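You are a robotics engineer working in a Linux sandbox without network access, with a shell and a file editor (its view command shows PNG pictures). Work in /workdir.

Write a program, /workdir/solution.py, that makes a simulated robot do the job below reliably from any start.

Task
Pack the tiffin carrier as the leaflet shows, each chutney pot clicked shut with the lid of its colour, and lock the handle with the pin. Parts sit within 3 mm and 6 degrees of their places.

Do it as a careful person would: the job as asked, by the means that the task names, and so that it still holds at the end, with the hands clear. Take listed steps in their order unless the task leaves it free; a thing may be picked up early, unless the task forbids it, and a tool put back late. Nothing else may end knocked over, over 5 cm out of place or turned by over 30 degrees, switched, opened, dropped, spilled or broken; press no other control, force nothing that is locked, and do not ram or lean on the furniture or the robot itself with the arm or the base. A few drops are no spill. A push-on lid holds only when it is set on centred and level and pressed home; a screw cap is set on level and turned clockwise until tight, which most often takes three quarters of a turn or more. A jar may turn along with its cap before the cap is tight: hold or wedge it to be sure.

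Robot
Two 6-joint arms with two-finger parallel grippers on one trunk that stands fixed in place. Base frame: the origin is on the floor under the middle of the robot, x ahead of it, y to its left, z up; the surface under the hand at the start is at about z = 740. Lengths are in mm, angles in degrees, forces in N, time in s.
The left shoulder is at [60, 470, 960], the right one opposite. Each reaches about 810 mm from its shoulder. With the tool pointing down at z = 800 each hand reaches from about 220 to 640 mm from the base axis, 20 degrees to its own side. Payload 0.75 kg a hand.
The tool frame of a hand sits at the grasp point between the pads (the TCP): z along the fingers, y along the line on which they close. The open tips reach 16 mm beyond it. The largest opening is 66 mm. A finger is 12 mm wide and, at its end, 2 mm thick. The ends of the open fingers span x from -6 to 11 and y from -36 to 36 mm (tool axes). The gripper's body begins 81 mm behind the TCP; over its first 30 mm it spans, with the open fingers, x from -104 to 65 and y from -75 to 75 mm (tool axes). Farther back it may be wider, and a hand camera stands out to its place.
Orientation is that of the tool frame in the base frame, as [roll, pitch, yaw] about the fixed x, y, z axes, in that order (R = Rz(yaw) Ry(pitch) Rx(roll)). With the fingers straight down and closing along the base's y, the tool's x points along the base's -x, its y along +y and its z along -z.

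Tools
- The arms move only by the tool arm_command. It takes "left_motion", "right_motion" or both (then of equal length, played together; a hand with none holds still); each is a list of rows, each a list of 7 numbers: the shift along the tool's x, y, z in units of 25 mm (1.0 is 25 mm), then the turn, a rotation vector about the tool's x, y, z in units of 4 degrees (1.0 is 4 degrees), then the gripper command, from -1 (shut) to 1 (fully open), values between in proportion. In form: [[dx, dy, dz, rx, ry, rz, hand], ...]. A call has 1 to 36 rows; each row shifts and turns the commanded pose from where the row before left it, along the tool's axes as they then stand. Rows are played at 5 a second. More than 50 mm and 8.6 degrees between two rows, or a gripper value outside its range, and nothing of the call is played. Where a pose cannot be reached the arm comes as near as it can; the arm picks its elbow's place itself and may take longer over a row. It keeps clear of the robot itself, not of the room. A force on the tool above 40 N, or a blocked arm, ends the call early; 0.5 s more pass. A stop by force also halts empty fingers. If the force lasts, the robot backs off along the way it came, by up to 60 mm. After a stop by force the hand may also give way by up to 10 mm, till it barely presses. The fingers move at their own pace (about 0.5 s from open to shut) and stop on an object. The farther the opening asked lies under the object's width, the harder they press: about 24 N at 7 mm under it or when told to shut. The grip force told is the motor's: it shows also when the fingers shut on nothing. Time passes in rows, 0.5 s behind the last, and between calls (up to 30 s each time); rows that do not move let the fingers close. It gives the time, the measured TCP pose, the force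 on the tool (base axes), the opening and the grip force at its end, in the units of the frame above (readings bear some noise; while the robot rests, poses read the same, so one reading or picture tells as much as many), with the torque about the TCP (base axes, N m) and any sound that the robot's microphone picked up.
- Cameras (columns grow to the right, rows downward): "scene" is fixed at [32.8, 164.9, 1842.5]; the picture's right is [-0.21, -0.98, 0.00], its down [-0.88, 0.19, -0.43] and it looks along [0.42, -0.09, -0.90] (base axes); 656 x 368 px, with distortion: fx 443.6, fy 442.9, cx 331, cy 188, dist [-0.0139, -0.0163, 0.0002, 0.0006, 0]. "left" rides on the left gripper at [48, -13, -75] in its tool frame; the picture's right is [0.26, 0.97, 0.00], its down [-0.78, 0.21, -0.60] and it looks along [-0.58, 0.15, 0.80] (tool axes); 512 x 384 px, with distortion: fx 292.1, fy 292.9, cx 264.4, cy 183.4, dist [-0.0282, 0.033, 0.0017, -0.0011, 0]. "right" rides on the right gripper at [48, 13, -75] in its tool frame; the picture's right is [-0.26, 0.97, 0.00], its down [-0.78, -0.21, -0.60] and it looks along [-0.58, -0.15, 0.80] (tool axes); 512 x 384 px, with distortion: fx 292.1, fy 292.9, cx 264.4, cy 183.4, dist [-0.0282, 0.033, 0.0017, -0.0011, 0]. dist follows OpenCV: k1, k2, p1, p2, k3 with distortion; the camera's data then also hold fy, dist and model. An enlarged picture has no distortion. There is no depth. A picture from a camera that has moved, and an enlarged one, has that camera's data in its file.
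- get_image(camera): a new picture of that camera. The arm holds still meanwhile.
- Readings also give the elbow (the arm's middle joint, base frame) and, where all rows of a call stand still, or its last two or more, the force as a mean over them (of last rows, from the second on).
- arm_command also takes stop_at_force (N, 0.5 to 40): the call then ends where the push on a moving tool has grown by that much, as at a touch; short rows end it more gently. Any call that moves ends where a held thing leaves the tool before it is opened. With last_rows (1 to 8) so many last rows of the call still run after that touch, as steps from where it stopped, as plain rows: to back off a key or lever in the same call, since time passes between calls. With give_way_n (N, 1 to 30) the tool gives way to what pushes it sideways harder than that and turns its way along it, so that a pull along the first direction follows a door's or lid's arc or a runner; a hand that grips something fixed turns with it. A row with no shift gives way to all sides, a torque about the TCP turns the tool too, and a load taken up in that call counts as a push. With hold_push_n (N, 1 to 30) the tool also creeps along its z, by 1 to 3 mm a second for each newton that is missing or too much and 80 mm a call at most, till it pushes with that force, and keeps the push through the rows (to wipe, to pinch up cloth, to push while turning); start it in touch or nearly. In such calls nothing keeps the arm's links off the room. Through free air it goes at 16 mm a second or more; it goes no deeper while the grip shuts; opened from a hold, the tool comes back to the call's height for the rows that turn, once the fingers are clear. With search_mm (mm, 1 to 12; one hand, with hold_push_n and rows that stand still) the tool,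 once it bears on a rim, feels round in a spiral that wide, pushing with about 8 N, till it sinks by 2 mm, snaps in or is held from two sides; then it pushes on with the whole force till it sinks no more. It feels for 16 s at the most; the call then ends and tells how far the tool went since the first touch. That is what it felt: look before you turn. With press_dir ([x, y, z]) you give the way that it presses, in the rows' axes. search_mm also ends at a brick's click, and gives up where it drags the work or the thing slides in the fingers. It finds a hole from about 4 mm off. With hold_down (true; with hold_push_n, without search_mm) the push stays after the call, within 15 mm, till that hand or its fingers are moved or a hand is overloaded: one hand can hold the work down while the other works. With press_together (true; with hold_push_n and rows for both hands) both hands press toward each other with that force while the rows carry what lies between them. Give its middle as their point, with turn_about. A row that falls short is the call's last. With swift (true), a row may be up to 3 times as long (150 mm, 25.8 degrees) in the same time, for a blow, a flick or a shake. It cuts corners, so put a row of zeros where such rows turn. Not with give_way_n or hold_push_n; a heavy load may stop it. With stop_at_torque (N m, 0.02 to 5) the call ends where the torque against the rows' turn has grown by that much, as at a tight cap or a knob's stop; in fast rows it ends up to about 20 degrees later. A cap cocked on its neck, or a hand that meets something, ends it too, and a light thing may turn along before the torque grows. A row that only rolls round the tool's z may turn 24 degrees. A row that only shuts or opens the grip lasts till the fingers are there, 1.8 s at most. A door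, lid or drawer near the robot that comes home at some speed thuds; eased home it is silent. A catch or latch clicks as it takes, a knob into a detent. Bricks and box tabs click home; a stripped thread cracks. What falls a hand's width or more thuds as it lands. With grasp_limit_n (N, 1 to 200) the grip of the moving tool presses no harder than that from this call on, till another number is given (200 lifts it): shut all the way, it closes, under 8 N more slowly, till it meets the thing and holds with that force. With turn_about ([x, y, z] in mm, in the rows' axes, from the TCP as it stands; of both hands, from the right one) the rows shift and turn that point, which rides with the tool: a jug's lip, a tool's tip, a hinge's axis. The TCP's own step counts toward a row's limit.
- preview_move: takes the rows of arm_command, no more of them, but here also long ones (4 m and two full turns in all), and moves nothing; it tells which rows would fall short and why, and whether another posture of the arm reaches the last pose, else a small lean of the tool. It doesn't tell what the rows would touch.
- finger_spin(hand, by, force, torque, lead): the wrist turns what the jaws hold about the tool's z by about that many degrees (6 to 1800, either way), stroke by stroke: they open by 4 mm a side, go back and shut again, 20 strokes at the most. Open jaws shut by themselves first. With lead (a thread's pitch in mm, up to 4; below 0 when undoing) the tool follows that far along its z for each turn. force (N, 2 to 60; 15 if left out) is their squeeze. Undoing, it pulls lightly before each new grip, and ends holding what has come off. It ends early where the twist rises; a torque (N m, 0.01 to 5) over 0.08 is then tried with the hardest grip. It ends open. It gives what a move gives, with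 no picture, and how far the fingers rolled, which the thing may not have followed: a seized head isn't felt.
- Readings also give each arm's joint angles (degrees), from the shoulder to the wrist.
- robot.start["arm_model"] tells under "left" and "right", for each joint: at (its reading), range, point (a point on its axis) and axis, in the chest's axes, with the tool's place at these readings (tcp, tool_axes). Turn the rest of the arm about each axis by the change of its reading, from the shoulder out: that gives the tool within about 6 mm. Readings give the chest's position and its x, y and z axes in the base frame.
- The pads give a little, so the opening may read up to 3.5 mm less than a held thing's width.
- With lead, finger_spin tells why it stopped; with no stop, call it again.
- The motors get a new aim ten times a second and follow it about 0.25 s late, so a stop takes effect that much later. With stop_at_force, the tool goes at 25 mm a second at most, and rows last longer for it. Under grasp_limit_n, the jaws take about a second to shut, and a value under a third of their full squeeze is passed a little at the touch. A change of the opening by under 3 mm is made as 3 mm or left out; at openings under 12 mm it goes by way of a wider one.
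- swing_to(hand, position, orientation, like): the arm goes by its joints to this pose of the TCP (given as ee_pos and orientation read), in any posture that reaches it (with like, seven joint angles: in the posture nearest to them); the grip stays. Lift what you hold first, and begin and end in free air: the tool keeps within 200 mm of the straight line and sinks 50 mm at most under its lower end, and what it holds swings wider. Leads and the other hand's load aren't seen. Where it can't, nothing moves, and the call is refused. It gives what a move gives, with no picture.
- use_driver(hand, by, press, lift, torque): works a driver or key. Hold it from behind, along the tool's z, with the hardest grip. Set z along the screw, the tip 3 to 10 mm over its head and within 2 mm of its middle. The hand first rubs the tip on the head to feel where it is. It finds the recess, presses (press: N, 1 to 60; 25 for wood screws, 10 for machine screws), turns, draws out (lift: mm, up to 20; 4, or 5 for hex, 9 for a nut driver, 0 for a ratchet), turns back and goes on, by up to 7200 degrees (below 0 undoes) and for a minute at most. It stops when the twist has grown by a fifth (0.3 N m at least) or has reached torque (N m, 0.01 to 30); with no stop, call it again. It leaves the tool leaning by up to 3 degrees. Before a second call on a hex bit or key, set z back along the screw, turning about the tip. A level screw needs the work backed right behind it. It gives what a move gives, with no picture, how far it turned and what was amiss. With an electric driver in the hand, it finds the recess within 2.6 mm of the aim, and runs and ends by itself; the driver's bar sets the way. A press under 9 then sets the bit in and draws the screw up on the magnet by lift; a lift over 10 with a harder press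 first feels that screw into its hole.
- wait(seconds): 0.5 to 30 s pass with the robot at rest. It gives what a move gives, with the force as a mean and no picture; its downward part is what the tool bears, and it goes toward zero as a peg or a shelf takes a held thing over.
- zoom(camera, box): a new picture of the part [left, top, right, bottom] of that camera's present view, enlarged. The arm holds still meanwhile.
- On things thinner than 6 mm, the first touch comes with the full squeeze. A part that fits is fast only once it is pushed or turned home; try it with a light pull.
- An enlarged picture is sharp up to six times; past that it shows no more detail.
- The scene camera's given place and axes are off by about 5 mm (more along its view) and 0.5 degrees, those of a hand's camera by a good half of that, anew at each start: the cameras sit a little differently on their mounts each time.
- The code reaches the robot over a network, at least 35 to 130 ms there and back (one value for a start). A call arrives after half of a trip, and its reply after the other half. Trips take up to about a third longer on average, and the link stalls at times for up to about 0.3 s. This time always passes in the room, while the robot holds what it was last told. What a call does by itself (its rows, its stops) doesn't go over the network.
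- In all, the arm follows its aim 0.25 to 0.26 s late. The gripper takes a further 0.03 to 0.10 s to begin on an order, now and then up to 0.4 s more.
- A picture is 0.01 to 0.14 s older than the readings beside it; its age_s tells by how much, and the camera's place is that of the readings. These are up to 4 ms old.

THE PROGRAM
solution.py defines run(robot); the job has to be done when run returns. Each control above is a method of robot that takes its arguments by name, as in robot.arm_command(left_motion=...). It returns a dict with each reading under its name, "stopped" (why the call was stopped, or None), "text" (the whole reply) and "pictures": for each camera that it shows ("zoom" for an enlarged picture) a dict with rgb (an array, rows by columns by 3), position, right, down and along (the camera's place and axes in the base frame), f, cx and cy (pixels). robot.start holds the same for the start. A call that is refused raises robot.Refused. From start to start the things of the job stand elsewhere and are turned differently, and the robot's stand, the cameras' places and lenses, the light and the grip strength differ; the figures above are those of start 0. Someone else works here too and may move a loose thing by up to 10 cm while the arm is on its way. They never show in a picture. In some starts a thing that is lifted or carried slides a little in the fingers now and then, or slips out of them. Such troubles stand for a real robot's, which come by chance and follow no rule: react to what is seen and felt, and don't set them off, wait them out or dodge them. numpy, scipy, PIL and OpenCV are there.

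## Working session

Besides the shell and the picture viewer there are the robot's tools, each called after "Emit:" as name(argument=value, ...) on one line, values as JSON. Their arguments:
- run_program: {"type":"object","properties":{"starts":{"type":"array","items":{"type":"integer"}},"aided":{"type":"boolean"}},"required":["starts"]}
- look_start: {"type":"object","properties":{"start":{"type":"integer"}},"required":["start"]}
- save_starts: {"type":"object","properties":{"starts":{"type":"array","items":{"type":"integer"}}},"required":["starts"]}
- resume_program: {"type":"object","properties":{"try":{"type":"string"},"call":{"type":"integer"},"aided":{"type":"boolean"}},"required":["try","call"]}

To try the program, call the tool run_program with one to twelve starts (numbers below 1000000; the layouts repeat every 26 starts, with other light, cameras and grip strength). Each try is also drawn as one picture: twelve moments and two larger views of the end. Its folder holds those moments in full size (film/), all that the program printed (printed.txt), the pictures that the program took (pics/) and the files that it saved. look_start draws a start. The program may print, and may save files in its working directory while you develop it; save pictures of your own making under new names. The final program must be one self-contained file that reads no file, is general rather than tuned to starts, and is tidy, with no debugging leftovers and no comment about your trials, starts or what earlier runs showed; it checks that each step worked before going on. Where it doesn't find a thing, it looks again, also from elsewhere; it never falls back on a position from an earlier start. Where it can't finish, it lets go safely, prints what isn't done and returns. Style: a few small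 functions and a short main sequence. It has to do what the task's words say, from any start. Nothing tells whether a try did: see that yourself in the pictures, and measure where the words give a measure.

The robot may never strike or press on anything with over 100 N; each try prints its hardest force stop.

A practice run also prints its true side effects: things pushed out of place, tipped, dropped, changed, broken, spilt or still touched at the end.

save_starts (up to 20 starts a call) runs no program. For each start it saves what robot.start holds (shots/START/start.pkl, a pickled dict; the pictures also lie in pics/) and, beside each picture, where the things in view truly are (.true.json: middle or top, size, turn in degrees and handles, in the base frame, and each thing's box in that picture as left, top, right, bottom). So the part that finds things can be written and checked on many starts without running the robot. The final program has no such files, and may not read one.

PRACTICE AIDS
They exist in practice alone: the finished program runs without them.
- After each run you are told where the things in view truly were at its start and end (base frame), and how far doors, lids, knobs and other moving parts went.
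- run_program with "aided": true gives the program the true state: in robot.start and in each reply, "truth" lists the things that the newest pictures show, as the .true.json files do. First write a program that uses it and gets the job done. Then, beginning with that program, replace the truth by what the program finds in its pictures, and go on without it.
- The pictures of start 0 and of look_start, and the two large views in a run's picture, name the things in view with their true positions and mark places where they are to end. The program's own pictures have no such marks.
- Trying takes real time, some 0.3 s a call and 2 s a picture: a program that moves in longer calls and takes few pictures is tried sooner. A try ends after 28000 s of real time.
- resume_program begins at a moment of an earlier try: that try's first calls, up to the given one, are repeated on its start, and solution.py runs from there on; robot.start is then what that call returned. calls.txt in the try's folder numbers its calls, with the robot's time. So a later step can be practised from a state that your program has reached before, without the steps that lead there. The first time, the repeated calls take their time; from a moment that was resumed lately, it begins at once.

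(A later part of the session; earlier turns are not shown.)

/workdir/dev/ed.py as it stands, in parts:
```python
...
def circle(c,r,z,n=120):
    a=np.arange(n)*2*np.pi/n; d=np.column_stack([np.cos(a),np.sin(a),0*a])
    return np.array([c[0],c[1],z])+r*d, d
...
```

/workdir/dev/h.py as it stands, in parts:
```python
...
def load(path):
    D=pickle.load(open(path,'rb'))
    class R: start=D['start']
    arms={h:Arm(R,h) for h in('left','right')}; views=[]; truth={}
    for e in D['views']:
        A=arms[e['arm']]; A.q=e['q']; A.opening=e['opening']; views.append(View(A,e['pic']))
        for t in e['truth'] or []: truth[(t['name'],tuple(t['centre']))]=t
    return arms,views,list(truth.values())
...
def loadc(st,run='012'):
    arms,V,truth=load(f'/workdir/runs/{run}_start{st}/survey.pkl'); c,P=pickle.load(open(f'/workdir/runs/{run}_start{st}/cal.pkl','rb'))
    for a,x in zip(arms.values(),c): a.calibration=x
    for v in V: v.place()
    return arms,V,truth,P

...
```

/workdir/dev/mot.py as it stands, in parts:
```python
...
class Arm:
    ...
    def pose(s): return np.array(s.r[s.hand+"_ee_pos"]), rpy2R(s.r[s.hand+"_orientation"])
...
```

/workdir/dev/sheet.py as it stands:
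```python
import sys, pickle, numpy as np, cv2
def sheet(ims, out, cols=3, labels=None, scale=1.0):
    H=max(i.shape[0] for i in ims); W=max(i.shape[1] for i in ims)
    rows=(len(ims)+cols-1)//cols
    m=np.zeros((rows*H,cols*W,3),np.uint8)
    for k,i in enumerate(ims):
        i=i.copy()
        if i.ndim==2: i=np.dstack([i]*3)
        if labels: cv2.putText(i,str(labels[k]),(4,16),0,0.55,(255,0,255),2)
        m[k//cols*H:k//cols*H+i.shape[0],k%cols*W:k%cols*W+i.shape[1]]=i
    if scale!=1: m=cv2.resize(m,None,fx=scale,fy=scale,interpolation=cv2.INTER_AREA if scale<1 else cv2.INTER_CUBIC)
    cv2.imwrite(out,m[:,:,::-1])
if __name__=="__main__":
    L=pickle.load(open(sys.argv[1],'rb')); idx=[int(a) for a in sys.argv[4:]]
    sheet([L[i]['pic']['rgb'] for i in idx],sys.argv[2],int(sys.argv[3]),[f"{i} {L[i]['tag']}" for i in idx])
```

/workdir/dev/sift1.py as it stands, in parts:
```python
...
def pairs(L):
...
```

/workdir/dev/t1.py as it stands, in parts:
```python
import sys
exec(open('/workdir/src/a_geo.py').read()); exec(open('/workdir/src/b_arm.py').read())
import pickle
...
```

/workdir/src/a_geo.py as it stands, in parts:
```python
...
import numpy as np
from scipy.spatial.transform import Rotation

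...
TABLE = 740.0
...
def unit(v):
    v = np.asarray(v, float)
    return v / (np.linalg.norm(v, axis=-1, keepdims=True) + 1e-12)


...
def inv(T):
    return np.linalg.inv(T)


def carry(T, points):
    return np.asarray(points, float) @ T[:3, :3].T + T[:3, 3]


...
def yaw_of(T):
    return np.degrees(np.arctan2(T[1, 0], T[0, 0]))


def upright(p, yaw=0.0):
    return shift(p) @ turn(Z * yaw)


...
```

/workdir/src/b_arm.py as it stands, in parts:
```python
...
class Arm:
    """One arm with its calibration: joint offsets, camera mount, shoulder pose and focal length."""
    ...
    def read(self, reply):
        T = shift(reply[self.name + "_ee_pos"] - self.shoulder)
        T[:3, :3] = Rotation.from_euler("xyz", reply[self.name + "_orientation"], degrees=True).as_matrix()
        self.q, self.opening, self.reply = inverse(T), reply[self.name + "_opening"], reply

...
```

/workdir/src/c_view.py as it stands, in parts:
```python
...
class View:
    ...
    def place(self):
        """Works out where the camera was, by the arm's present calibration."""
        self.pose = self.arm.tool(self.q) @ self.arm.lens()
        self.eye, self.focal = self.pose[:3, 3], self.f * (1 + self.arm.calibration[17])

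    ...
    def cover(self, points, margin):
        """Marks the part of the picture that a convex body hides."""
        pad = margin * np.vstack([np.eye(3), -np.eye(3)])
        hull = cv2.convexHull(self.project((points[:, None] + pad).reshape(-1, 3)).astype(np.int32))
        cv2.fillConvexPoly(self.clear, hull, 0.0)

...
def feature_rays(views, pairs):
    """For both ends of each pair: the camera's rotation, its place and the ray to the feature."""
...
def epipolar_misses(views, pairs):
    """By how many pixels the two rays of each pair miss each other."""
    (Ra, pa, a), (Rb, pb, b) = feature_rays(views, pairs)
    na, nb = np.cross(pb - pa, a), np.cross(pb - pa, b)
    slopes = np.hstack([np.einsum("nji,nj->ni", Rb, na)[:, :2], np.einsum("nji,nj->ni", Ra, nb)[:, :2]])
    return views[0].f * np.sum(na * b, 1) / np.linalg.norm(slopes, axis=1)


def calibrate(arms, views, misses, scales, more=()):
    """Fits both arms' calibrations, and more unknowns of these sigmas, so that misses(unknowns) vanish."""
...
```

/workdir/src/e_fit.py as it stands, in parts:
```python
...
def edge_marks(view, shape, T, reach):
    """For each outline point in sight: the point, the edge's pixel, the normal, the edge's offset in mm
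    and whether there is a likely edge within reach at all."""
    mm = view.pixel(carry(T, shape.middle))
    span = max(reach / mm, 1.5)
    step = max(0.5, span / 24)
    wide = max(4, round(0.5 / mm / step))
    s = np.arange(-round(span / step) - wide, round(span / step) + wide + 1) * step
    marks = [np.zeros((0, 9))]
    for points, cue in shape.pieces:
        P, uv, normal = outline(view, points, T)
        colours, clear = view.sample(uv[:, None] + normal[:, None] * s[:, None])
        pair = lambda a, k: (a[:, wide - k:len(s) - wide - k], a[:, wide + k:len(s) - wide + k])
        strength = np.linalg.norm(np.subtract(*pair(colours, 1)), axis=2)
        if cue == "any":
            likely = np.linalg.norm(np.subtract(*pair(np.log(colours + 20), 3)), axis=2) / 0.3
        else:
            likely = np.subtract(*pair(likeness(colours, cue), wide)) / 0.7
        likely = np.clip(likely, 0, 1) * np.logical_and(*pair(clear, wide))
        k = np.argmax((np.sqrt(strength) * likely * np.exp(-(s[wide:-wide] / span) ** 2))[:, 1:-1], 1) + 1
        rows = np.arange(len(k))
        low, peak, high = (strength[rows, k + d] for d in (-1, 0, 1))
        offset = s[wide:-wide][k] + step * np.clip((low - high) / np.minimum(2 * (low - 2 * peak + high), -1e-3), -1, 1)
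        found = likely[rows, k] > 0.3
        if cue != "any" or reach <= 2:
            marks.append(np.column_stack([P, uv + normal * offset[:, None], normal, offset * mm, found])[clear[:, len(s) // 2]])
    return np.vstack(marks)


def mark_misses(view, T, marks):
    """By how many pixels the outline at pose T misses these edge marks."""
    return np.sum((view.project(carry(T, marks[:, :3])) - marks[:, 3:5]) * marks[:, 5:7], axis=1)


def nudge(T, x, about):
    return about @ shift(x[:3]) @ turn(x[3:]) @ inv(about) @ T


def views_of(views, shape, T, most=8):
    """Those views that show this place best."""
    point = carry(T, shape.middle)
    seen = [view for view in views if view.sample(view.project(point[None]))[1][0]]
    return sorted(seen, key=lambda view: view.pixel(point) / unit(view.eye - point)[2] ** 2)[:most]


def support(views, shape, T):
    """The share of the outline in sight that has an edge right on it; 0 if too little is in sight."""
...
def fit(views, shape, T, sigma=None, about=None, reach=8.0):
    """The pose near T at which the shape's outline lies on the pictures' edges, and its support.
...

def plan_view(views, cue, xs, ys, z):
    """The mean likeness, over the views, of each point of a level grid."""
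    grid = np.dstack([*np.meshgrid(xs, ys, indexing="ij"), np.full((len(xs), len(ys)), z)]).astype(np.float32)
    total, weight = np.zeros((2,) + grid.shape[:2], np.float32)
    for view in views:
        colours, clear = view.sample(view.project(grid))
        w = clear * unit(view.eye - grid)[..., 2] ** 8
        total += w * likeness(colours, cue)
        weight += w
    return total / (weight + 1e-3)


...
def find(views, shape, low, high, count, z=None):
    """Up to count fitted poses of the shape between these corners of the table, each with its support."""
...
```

View /workdir/tmp/a.png

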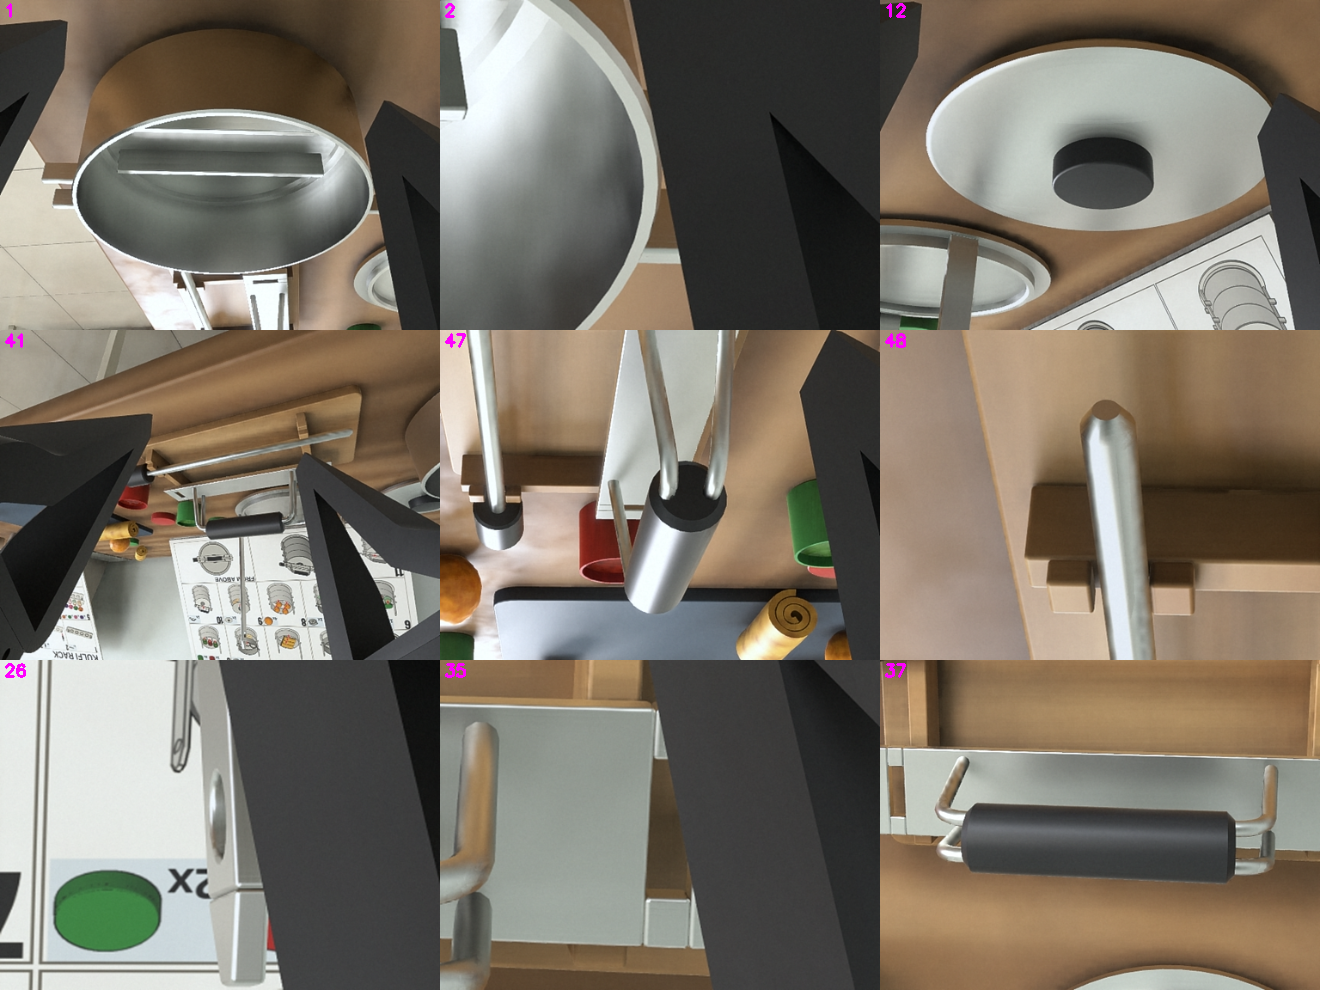

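```bash
cd /workdir; cat > src/d_shapes.py <<'E'

# ---------------------------------------------------------------- the parts' shapes

def disc(radius, z, n=72, x=0.0):
    a = np.arange(n) * 2 * np.pi / n
    return np.column_stack([x + radius * np.cos(a), radius * np.sin(a), np.full(n, float(z))])


def can(radius, z0, z1, n=48):
    return np.vstack([disc(radius, z0, n), disc(radius, z1, n)])


def rod(radius, x0, x1, z=0.0, n=32):
    return can(radius, x0, x1, n)[:, [2, 0, 1]] + Z * z


def box(xs, ys, zs):
    return np.array(list(itertools.product(xs, ys, zs)), float)


def ball(radius, n=400):
    z, a = np.linspace(-1, 1, n), np.arange(n) * np.pi * (3 - 5 ** 0.5)
    return radius * np.column_stack([np.sqrt(1 - z * z) * np.cos(a), np.sqrt(1 - z * z) * np.sin(a), z])


def span(low, high, step=4.0):
    return np.linspace(low, high, int((high - low) / step) + 2)


def beads(radius, *points):
    """Spheres as rows of x, y, z and radius; bodies to keep clear of are made of them."""
    points = np.vstack(points)
    return np.column_stack([points, np.full(len(points), float(radius))])


def carry_beads(T, body):
    return np.column_stack([carry(T, body[:, :3]), body[:, 3]])


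def likeness(colours, cue):
    """From 0 to 1: how much these colours look like a part with this cue, and not like the table."""
    logs = np.log(colours + 4)
    a, b = logs[..., 0] - logs[..., 1], logs[..., 1] - logs[..., 2]
    ramp = lambda v, low, high: np.clip((v - low) / (high - low), 0, 1)
    if cue == "green":
        return ramp(-a, 0.05, 0.3) * ramp(b, -0.02, 0.1)
    if cue == "red":
        return ramp(1.3 * a - b, 0.15, 0.55)
    if cue == "food":
        return ramp(b - 1.3 * a, 0.08, 0.3) * ramp(a, -0.15, -0.05)
    if cue == "black":
        return ramp(-logs[..., 0], -5.0, -4.3) * ramp(-a - b, -0.6, -0.3)
    if cue == "vivid":
        return ramp(abs(1.3 * a - b), 0.18, 0.32)
    if cue == "board":
        return ramp(-a - b, 0.15, 0.3) * ramp(-b, 0.0, 0.1)
    return ramp(-a - b, -0.6, -0.15)


class Shape:
    """A rigid part as convex pieces, each with the colour cue of its outline ("any": just an edge).

    The first piece's cue and its middle height serve to find the part. body is what a hand must keep clear
    of, rest the height of its origin above the table, period the turn after which it looks the same (0: it
    is round), freedom the sigma of its pose as it lies about, and slack how far its outline may stray.
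    """

    def __init__(self, name, pieces, body=(), rest=0.0, period=0, freedom=(8, 8, 5, 0, 0, 0), slack=0.15):
        self.name, self.pieces, self.rest, self.period = name, pieces, rest, period
        self.body, self.freedom, self.slack = np.vstack([np.zeros((0, 4)), *body]), np.array(freedom, float), slack
        self.corners = np.vstack([points for points, _ in pieces])
        self.middle = (self.corners.min(0) + self.corners.max(0)) / 2
        self.size = np.linalg.norm(self.corners - self.middle, axis=1).max()


RIM, RIM_HEIGHT, TIN_FLOOR, PITCH = 61.5, 47.5, 3.0, 40.4
POST, POST_TOP, HOLE_HEIGHT = 67.5, 174.3, 159.5
TURNING = (8, 8, 3, 0, 0, 6)

TIN = Shape("tin", [(disc(RIM, RIM_HEIGHT, 96), "steel")]
            + [(box([62 * sx, 75 * sx], [8.2 * sy, 10.7 * sy], [44]), "steel") for sx in (1, -1) for sy in (1, -1)],
            [beads(1, *(disc(RIM - 1, z, 96) for z in span(12, 47, 8))), beads(3, box([-72, -66, 66, 72], [-9, 9], [41]))],
            period=180, freedom=TURNING)
INSIDES = [
    Shape("ribbed tin", [(box([-48, 48], [15 * s, 17 * s], [18]), "any") for s in (1, -1)],
          [beads(1, box(span(-48, 48), [-16, 16], [17]))]),
    Shape("three-well tin", [(disc(r, 11, 48, x), "any") for x in (-38, 0, 38) for r in (17, 19)],
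          [beads(1, *(disc(18, 10, 24, x) for x in (-38, 0, 38)))]),
    Shape("quartered tin", [(box([-56, 56], [-1, 1], [25]), "any"), (box([-1, 1], [-56, 56], [25]), "any")],
          [beads(1, box(span(-58, 58), [0], [18, 24]), box([0], span(-58, 58), [18, 24]))])]
TINS = [Shape(inside.name, TIN.pieces, [TIN.body, inside.body], period=180, freedom=TURNING) for inside in INSIDES]

BASE = Shape("base", [(disc(72, 6, 96), "steel")])
POSTS = Shape("uprights", [(np.vstack([box([s * (POST - 1.25), s * (POST + 1.25)], [-7, 7], [130, 166.3]),
                                       box([s * (POST - 1), s * (POST + 1)], [-2.4, 2.4], [POST_TOP])]), "any") for s in (1, -1)])
CARRIER = Shape("carrier", BASE.pieces + POSTS.pieces,
                [beads(5, disc(67, 6, 64)), beads(1.3, box([-POST, POST], [-5.7, 0, 5.7], span(10, POST_TOP - 1)))],
                period=180, freedom=TURNING)
LID = Shape("tiffin lid", [(disc(62, 9, 96), "steel"), (can(15, 9, 19), "black")],
            [beads(3, *(disc(r, 6, 64) for r in (25, 42, 59)), disc(12, 16, 16))], freedom=(8, 8, 3, 0, 0, 0))
HANDLE = Shape("handle", [(box([-78, 78], [-14, 14], [2.5]), "steel"),
                          (np.vstack([rod(9, -33.5, 33.5, 44), rod(7.5, -35, 35, 44)]), "black")],
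               [beads(2, box(span(-76, 76), [-12, 0, 12], [1])), beads(3, box([-46, 46], [-8, 8], span(4, 44))),
                beads(9, box(span(-36, 36), [0], [44]))], rest=20.6, period=180, freedom=TURNING)
PIN = Shape("pin", [(rod(3, -78, 77), "steel"), (np.vstack([rod(9, -100.5, -81.5), rod(7.5, -102, -80)]), "black")],
            [beads(3, box(span(-78, 77), [0], [0])), beads(9, box(span(-95, -87), [0], [0]))],
            rest=24.2, period=360, freedom=TURNING)
STAND = beads(2, box(span(-90, 90, 6), span(-22, 22, 6), [6]), box([-66, -60, -54, 54, 60, 66], span(-22, 22), [20]))

ROLL = Shape("cheela roll", [(rod(12.8, -34.5, 34.5), "food")],
             [beads(13, box(span(-22, 22), [0], [0])), beads(4, rod(9, -31, 31, n=10))],
             rest=12.6, period=180, freedom=(8, 8, 5, 0, 6, 8), slack=0.4)
LADDOO = Shape("laddoo", [(ball(16.6), "food")], [beads(17, np.zeros(3))], rest=16.3, slack=0.4)
POTS = {colour: Shape(colour + " pot", [(can(16, 0, 26.5), colour)], [beads(3, can(13, 3, 24, 20), can(13, 10, 17, 20))])
        for colour in ("green", "red")}
CAPS = {colour: Shape(colour + " lid", [(can(17.7, 0, 9.8), colour)], [beads(5, disc(12.8, 5, 16), disc(4, 5, 4))])
        for colour in ("green", "red")}
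E
cat > src/f_world.py <<'E'

# ---------------------------------------------------------------- the table and what is on it

SURVEY = [(-50, 25, 50, -10, 110, -100), (-10, 15, 95, -60, 90, -60), (-65, 10, 80, 10, 90, -50), (-65, 5, 90, 15, 85, -15),
          (-65, 10, 90, 50, 80, 50), (-65, 5, 105, 65, 45, 100), (-65, -5, 100, 35, 45, 115), (-55, 35, 55, 40, 95, 140),
          (-55, 35, 45, 50, 90, 135), (15, 25, 65, 15, 105, 130), (25, 0, 100, -5, 65, 100), (45, -20, 115, -15, 105, 65),
          (45, -10, 125, -55, 85, -20), (25, -10, 120, -60, 65, -30), (40, -5, 115, -60, 75, -80), (25, 25, 70, -55, 70, -110)]
PARK = (20, -35, 120, 0, 90, 0)
AREA = (220, -480), (800, 720)
KIT = [CARRIER, *TINS, LID, HANDLE, PIN, *[LADDOO] * 4, *[ROLL] * 3, *[POTS["green"]] * 2, POTS["red"], *[CAPS["green"]] * 2, CAPS["red"]]


class Thing:
    """A part of the kit. Its pose is None while it is not found; once packed, it moves with the carrier."""

    def __init__(self, shape):
        self.shape, self.name, self.pose, self.packed = shape, shape.name, None, False

    def body(self):
        return carry_beads(self.pose, self.shape.body)


class World:
    """Both arms, the parts of the kit, and everything else as spheres to keep clear of."""

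    def __init__(self, robot):
        self.arms = self.left, self.right = Arm(robot, "left"), Arm(robot, "right")
        self.things = [Thing(shape) for shape in KIT]
        self.carrier, self.clutter, self.ground = self.things[0], np.zeros((0, 4)), np.zeros((0, 3))

    def of(self, shape):
        return [thing for thing in self.things if thing.shape is shape]

    def obstacles(self, but=None):
        return np.vstack([self.clutter] + [thing.body() for thing in self.things if thing is not but and thing.pose is not None])

    def move_carrier(self, pose):
        change = pose @ inv(self.carrier.pose)
        for thing in self.things:
            if thing.packed or thing is self.carrier:
                thing.pose = change @ thing.pose


def convincing(shape, share):
    return share > (0.4 if shape.pieces[0][1] in ("steel", "any") else 0.55)


def candidates(views, shape, count, taken):
    """Up to count convincing poses of the shape on the table that are not where another thing is."""
    poses = []
    for T, share in find(views, shape, *AREA, 2 * count + 4):
        middle = carry(T, shape.middle)
        if convincing(shape, share) and all(np.linalg.norm((middle - other)[:2]) > 22 for other in taken):
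            poses.append(T)
            taken = taken + [middle]
    return poses[:count]


def turn_to_posts(views, T):
    """The pose of a carrier whose base is at T, turned so that its uprights match the pictures."""
    views = views_of(views, POSTS, T, 6)
    T = max((upright(T[:3, 3], yaw) for yaw in np.arange(0, 180, 1.0)), key=lambda T: support(views, POSTS, T))
    return fit(views, CARRIER, T, reach=2.0)[0]


def identify(world, views):
    """Gives every thing without a pose one from these views, if it can be found."""
    def taken():
        return [carry(thing.pose, thing.shape.middle) for thing in world.things if thing.pose is not None]

    if world.carrier.pose is None:
        for T in candidates(views, BASE, 1, taken()):
            world.carrier.pose = turn_to_posts(views, T)
    tins = [(thing, inside) for thing, inside in zip(world.things[1:], INSIDES) if thing.pose is None]
    poses = candidates(views, TIN, len(tins), taken()) if tins else []
    match = np.array([[support(views_of(views, TIN, T), inside, T) for T in poses] for _, inside in tins])
    for i, j in zip(*linear_sum_assignment(-match.reshape(len(tins), len(poses)))):
        tins[i][0].pose = poses[j]
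    for shape in dict.fromkeys(KIT[4:]):
        missing = [thing for thing in world.of(shape) if thing.pose is None]
        for thing, T in zip(missing, candidates(views, shape, len(missing), taken()) if missing else []):
            thing.pose = T


def refine(world, views, pairs):
    """Fits the calibration and all poses together to the features and the outlines, with the table level."""
    things = [thing for thing in world.things if thing.pose is not None]
    flat = [thing.shape in (CARRIER, LID, *TINS) for thing in things]
    sigma = np.array([thing.shape.freedom for thing in things])
    sigma[flat, 2] = 0.4
    for _ in range(2):
        seen = [[(view, marks[marks[:, 8] > 0]) for view in views_of(views, thing.shape, thing.pose, 12)
                 for marks in [edge_marks(view, thing.shape, thing.pose, 2.0)]] for thing in things]
        for thing in itertools.compress(things, flat):
            thing.pose[2, 3] = TABLE
        poses = lambda x: [nudge(thing.pose, d, thing.pose) for thing, d in zip(things, x.reshape(-1, 6))]

        def misses(x):
            return np.concatenate([epipolar_misses(views, pairs)] + [
                mark_misses(view, T, marks) * 0.25 / (thing.shape.slack + 0.2)
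                for thing, T, sights in zip(things, poses(x), seen) for view, marks in sights])

        for thing, T in zip(things, poses(calibrate(world.arms, views, misses, [2.0, 0.7, 0.5], sigma.ravel()))):
            thing.pose = T


def feature_cloud(views, pairs):
    """The places of the features that lie well above the table and have neighbours."""
    (_, pa, a), (_, pb, b) = feature_rays(views, pairs[abs(epipolar_misses(views, pairs)) < 0.6])
    n = np.cross(unit(a), unit(b))
    far = np.sum(np.cross(pb - pa, unit(b)) * n, 1) / (np.sum(n * n, 1) + 1e-9)
    points = (pa + unit(a) * far[:, None])[(np.linalg.norm(n, axis=1) > 0.15) & (far > 100)]
    points = np.unique(np.round(points[points[:, 2] > TABLE + 15] / 4), axis=0) * 4
    return points[cKDTree(points).query_ball_point(points, 30, return_length=True) > 4]


def map_clutter(world, views, pairs):
    """Maps what is not of the kit (leaflets, tall coloured things, the board, the stand) and the bare table."""
    xs, ys = (np.arange(a - 60, b + 60, 6.0) for a, b in zip(*AREA))
    at = lambda mask, z: np.column_stack([box(xs, ys, [z])[mask.ravel()]])
    kit = cKDTree(world.obstacles()[:, :3])
    foreign = lambda points, gap: points[kit.query(points)[0] > gap]
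    tall, pillars = np.zeros((len(xs), len(ys)), bool), []
    for z in np.arange(TABLE + 150, TABLE, -10):
        if z > TABLE + 55:
            tall |= plan_view(views, "vivid", xs, ys, z, 1, 2.0) > 0.6
        pillars.append(at(tall, z))
    board = plan_view(views, "board", xs, ys, TABLE + 8) > 0.5
    stands = [carry_beads(upright([*thing.pose[:2, 3], TABLE], yaw_of(thing.pose)), STAND)
              for thing in world.of(HANDLE) + world.of(PIN) if thing.pose is not None]
    world.clutter = np.vstack([beads(12, foreign(feature_cloud(views, pairs), 45)), beads(8, foreign(np.vstack(pillars), 22)),
                               beads(4, at(board, TABLE + 4)), *stands])
    bare = plan_view(views, "steel", xs, ys, TABLE) < 0.5
    world.ground = at(cv2.erode(bare.astype(np.uint8), np.ones((9, 9))) > 0, TABLE)
E
python3 - <<'E'
s=open('/workdir/src/e_fit.py').read()
s=s.replace('''def plan_view(views, cue, xs, ys, z):
    """The mean likeness, over the views, of each point of a level grid."""''','''def plan_view(views, cue, xs, ys, z, steep=8, doubt=1e-3):
    """The mean likeness of each point of a level grid over the views, the steep ones counting most."""''').replace("[..., 2] ** 8\n","[..., 2] ** steep\n").replace("return total / (weight + 1e-3)","return total / np.maximum(weight, doubt)")
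s=s.replace("span = max(reach / mm, 1.5)","far = max(reach / mm, 1.5)").replace("span / 24","far / 24").replace("round(span / step)","round(far / step)").replace("/ span) ** 2","/ far) ** 2")
open('/workdir/src/e_fit.py','w').write(s)
s=open('/workdir/src/a_geo.py').read()
s=s.replace("from scipy.spatial.transform","from scipy.optimize import linear_sum_assignment\nfrom scipy.spatial import ConvexHull, cKDTree\nfrom scipy.spatial.transform")
open('/workdir/src/a_geo.py','w').write(s)
E
cat >> dev/h.py <<'E'

def loadw(st,run='012'):
    D=pickle.load(open(f'/workdir/runs/{run}_start{st}/survey.pkl','rb'))
    class R: start=D['start']
    w=World(R); restore(w,pickle.load(open(f'/workdir/runs/{run}_start{st}/world.pkl','rb'))); return w
def state(w): return dict(cal=[a.calibration for a in w.arms],things=[(t.pose,t.packed) for t in w.things],clutter=w.clutter,ground=w.ground)
def restore(w,s):
    for a,c in zip(w.arms,s['cal']): a.calibration=c
    for t,(p,k) in zip(w.things,s['things']): t.pose,t.packed=p,k
    w.clutter,w.ground=s['clutter'],s['ground']
def topmap(w,s=0.5):
    im=np.full((int(760*s),int(1440*s),3),255,np.uint8); px=lambda p:(int((800-p[1])*s),int((920-p[0])*s))
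    for p in w.ground: cv2.circle(im,px(p),1,(240,220,190),-1)
    O=w.obstacles()
    for p in O[np.argsort(O[:,2])]:
        c=cv2.applyColorMap(np.uint8([[np.clip((p[2]+p[3]-740)*1.3,0,255)]]),cv2.COLORMAP_JET)[0,0][::-1].tolist()
        cv2.circle(im,px(p),max(1,int(p[3]*s)),c,-1)
    return im
E
cat > dev/t11.py <<'E'
exec(open('/workdir/dev/h.py').read())
for st in map(int,sys.argv[1:]):
    arms,V,truth,P=loadc(st); t=time.time()
    class R: start=pickle.load(open(f'runs/012_start{st}/survey.pkl','rb'))['start']
    w=World(R); w.arms=w.left,w.right=tuple(arms.values())
    identify(w,V); t1=time.time(); refine(w,V,P); t2=time.time(); map_clutter(w,V,P)
    c=[a for a in truth if a['name']=='tiffin carrier'][0]
    print(st,f'{t1-t:.0f} {t2-t1:.0f} {time.time()-t2:.0f}s',[t.name for t in w.things if t.pose is None],len(w.clutter),'yaw',round(yaw_of(w.carrier.pose)-180,1),c['yaw'],' '.join(f'{t.pose[2,3]-740-t.shape.rest:.1f}' for t in w.things))
    pickle.dump(state(w),open(f'runs/012_start{st}/world.pkl','wb'))
E
(python3 dev/t11.py 0 1 2 4 > tmp/o1 2>&1 & python3 dev/t11.py 5 8 10 11 > tmp/o2 2>&1; wait; cat tmp/o1 tmp/o2)
python3 -c "
exec(open('/workdir/dev/h.py').read())
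sheet([topmap(loadw(s)) for s in (0,1,4,5,8,11)],'tmp/a.png',2)"
```

```text
0 15 8 1s [] 5032 yaw -90.0 -90.0 0.1 -0.1 -0.1 -0.3 0.4 0.7 0.6 8.4 8.3 9.2 1.8 9.2 0.3 1.4 0.5 0.1 0.5 -0.1 0.3 0.5
1 14 8 1s [] 6100 yaw -92.1 -91.0 0.2 -0.3 -0.1 -0.1 0.2 1.1 0.9 9.1 2.4 9.1 1.7 10.3 10.6 1.6 -0.2 0.4 0.4 -0.2 0.3 1.1
2 14 7 1s [] 5651 yaw -92.4 -93.0 0.1 0.4 -0.3 -0.3 0.1 0.3 0.3 0.5 8.1 -0.0 7.9 9.1 1.5 5.7 0.1 0.2 0.0 -0.6 0.4 0.1
4 14 8 1s [] 6134 yaw -85.6 -87.0 0.2 0.1 -0.1 -0.2 0.1 0.6 0.5 10.1 9.9 2.2 9.9 10.3 2.1 2.0 0.8 1.0 1.4 1.4 0.7 1.0
5 14 8 1s [] 5720 yaw -95.0 -95.0 0.3 -0.3 -0.1 -0.4 0.6 0.9 1.1 1.6 0.6 9.3 1.5 10.5 6.2 1.5 1.1 1.1 0.1 0.7 0.4 2.2
8 14 9 1s [] 6342 yaw -93.8 -94.0 0.2 -0.3 0.3 -0.3 0.1 0.5 0.7 0.2 9.2 8.6 1.1 9.4 9.2 -0.7 -0.1 0.9 -0.5 0.7 -0.1 -0.3
10 15 8 1s [] 6129 yaw -91.1 -91.0 0.2 -0.3 -0.0 -0.1 0.1 1.1 0.7 9.1 0.4 8.7 1.2 9.2 1.2 1.0 0.1 0.5 0.8 0.6 0.7 1.5
11 14 8 1s [] 5492 yaw -91.3 -92.0 0.2 -0.1 0.2 -0.3 0.1 0.6 0.4 0.9 1.3 0.5 7.8 8.8 9.4 9.2 -0.8 -0.3 -0.8 1.0 -0.5 -0.1
```

View /workdir/tmp/a.png

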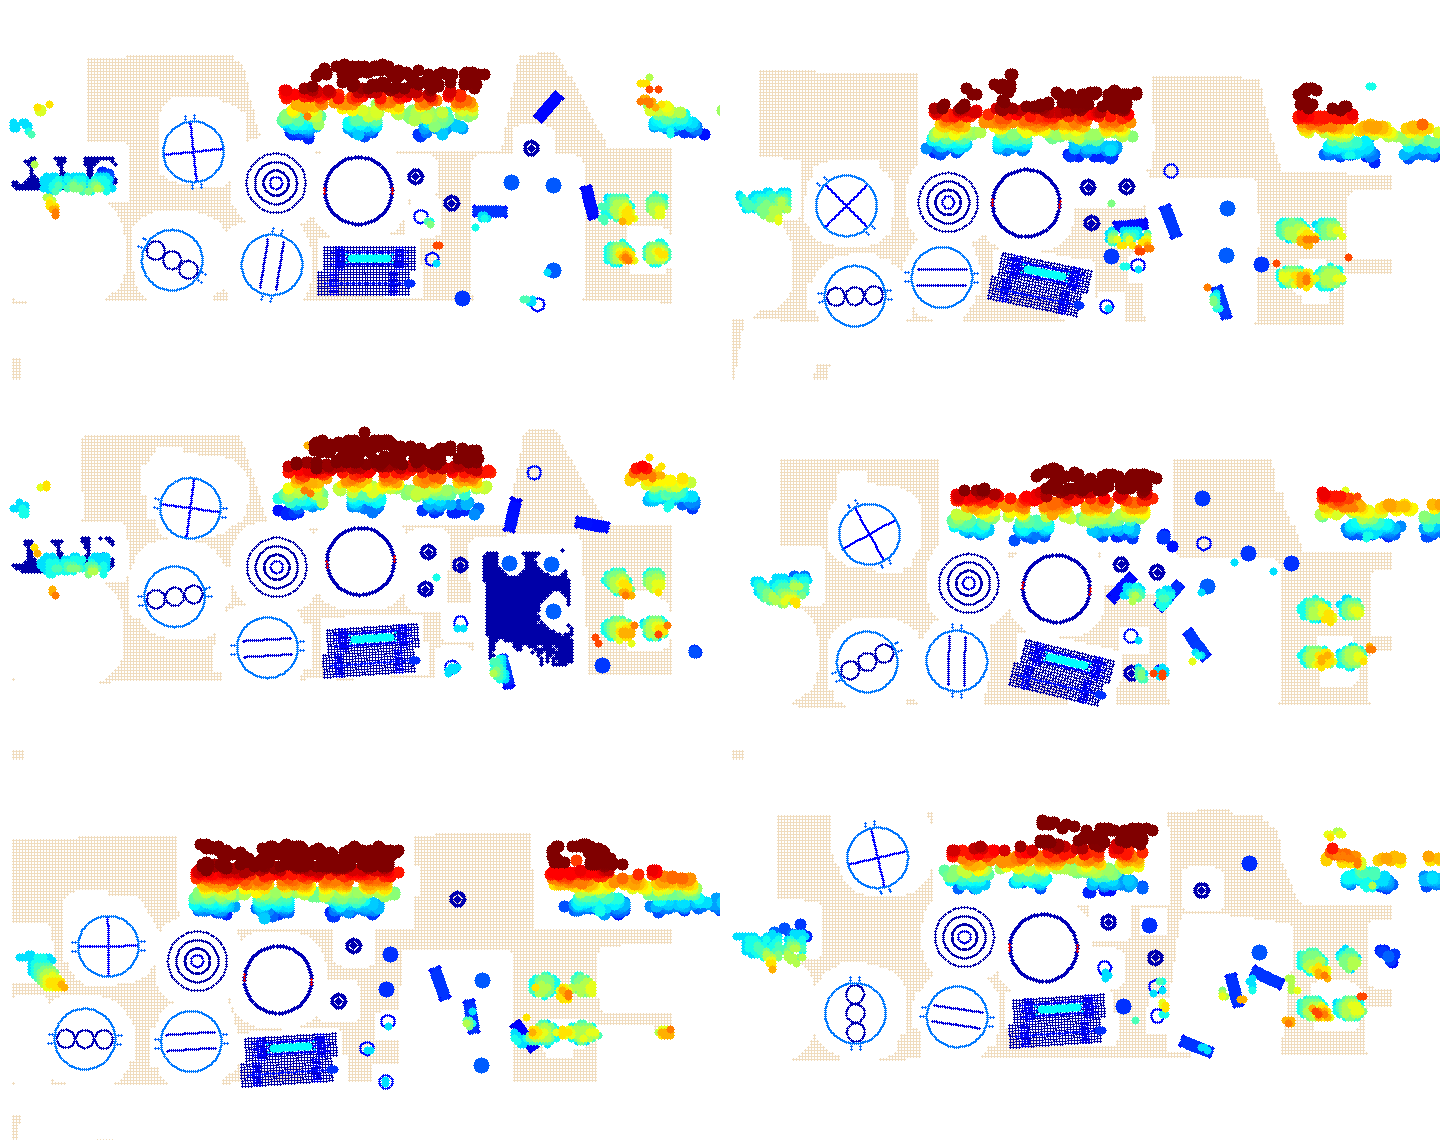

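```bash
cd /workdir; python3 - <<'E'
s=open('/workdir/src/f_world.py').read()
i=s.index('def feature_cloud')
s=s[:i]+'''def map_clutter(world, views):
    """Maps the bare table, and the heights of what is not of the kit: leaflets, the board, tall coloured things."""
    xs, ys = (np.arange(a - 80, b + 80, 6.0) for a, b in zip(*AREA))
    for view, thing in itertools.product(views, world.things):
        if thing.pose is not None:
            view.cover(carry(thing.pose, thing.shape.hull), 3.0)
    covered = plan_view(views, "steel", xs, ys, TABLE + 4) > 0.7
    paper = ndimage.binary_closing(plan_view(views, "paper", xs, ys, TABLE, 3) > 0.75, np.ones((5, 3)))
    paper = ndimage.binary_opening(paper & (xs > world.carrier.pose[0, 3])[:, None], np.ones((15, 5)))
    depth = np.cumsum(np.cumsum(paper, 0) > 0, 0) * 6.0
    heights = np.maximum(covered * 8.0, np.where(depth < 190, np.minimum(depth * LEAFLET_SLOPE, 280), 0))
    for z in range(50, 150, 10):
        tall = ndimage.binary_opening(plan_view(views, "vivid", xs, ys, TABLE + z, 1, 2.0) > 0.6, np.ones((3, 3)))
        heights[ndimage.binary_dilation(tall)] = z
    zs = np.arange(4, 280, 8.0)
    full = heights[..., None] > zs
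    skin = full & ~ndimage.binary_erosion(full, border_value=1)
    stands = [carry_beads(upright([*thing.pose[:2, 3], TABLE], yaw_of(thing.pose)), STAND)
              for thing in world.of(HANDLE) + world.of(PIN) if thing.pose is not None]
    world.clutter = np.vstack([beads(4, box(xs, ys, TABLE + zs)[skin.ravel()]), *stands])
    world.clutter[world.clutter[:, 2] > TABLE + 25, 3] = 10
    world.ground = box(xs, ys, [TABLE])[ndimage.binary_erosion(heights == 0, iterations=4).ravel()]
'''
s=s.replace("AREA = (220, -480), (800, 720)","AREA = (220, -480), (800, 720)\nLEAFLET_SLOPE = 1.75")
open('/workdir/src/f_world.py','w').write(s)
s=open('/workdir/src/d_shapes.py').read()
s=s.replace('''    if cue == "board":
        return ramp(-a - b, 0.15, 0.3) * ramp(-b, 0.0, 0.1)
    return ramp(-a - b, -0.6, -0.15)''','''    if cue == "paper":
        return ramp(logs[..., 1], 4.6, 4.9) * ramp(-a - b, -0.6, -0.3)
    return ramp(-a - b, -0.6, -0.15)''')
s=s.replace('''        self.size = np.linalg''','''        self.hull = np.vstack([self.corners, self.corners[self.corners[:, 2] < 100] * [1, 1, 0]])
        self.size = np.linalg''')
open('/workdir/src/d_shapes.py','w').write(s)
s=open('/workdir/src/a_geo.py').read()
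s=s.replace("from scipy.optimize","from scipy import ndimage\nfrom scipy.optimize")
open('/workdir/src/a_geo.py','w').write(s)
E
sed -i 's/map_clutter(w,V,P)/map_clutter(w,V)/' dev/t11.py
cat > dev/t12.py <<'E'
exec(open('/workdir/dev/h.py').read())
ims=[]
for st in map(int,sys.argv[1:]):
    arms,V,truth,P=loadc(st); w=loadw(st)
    for a,b in zip(arms.values(),w.arms): a.calibration=b.calibration
    for v in V: v.place()
    t=time.time(); map_clutter(w,V); print(st,len(w.clutter),round(time.time()-t,1),end='; ')
    pickle.dump(state(w),open(f'runs/012_start{st}/world.pkl','wb')); ims.append(topmap(w,0.45))
sheet(ims,'tmp/a.png',2)
E
python3 dev/t12.py 0 1 2 4 5 8 10 11
```

```text
0 23709 1.2; 1 21812 1.4; 2 22976 1.4; 4 22882 1.2; 5 23316 1.3; 8 20296 1.3; 10 20779 1.4; 11 22921 1.3; 
```

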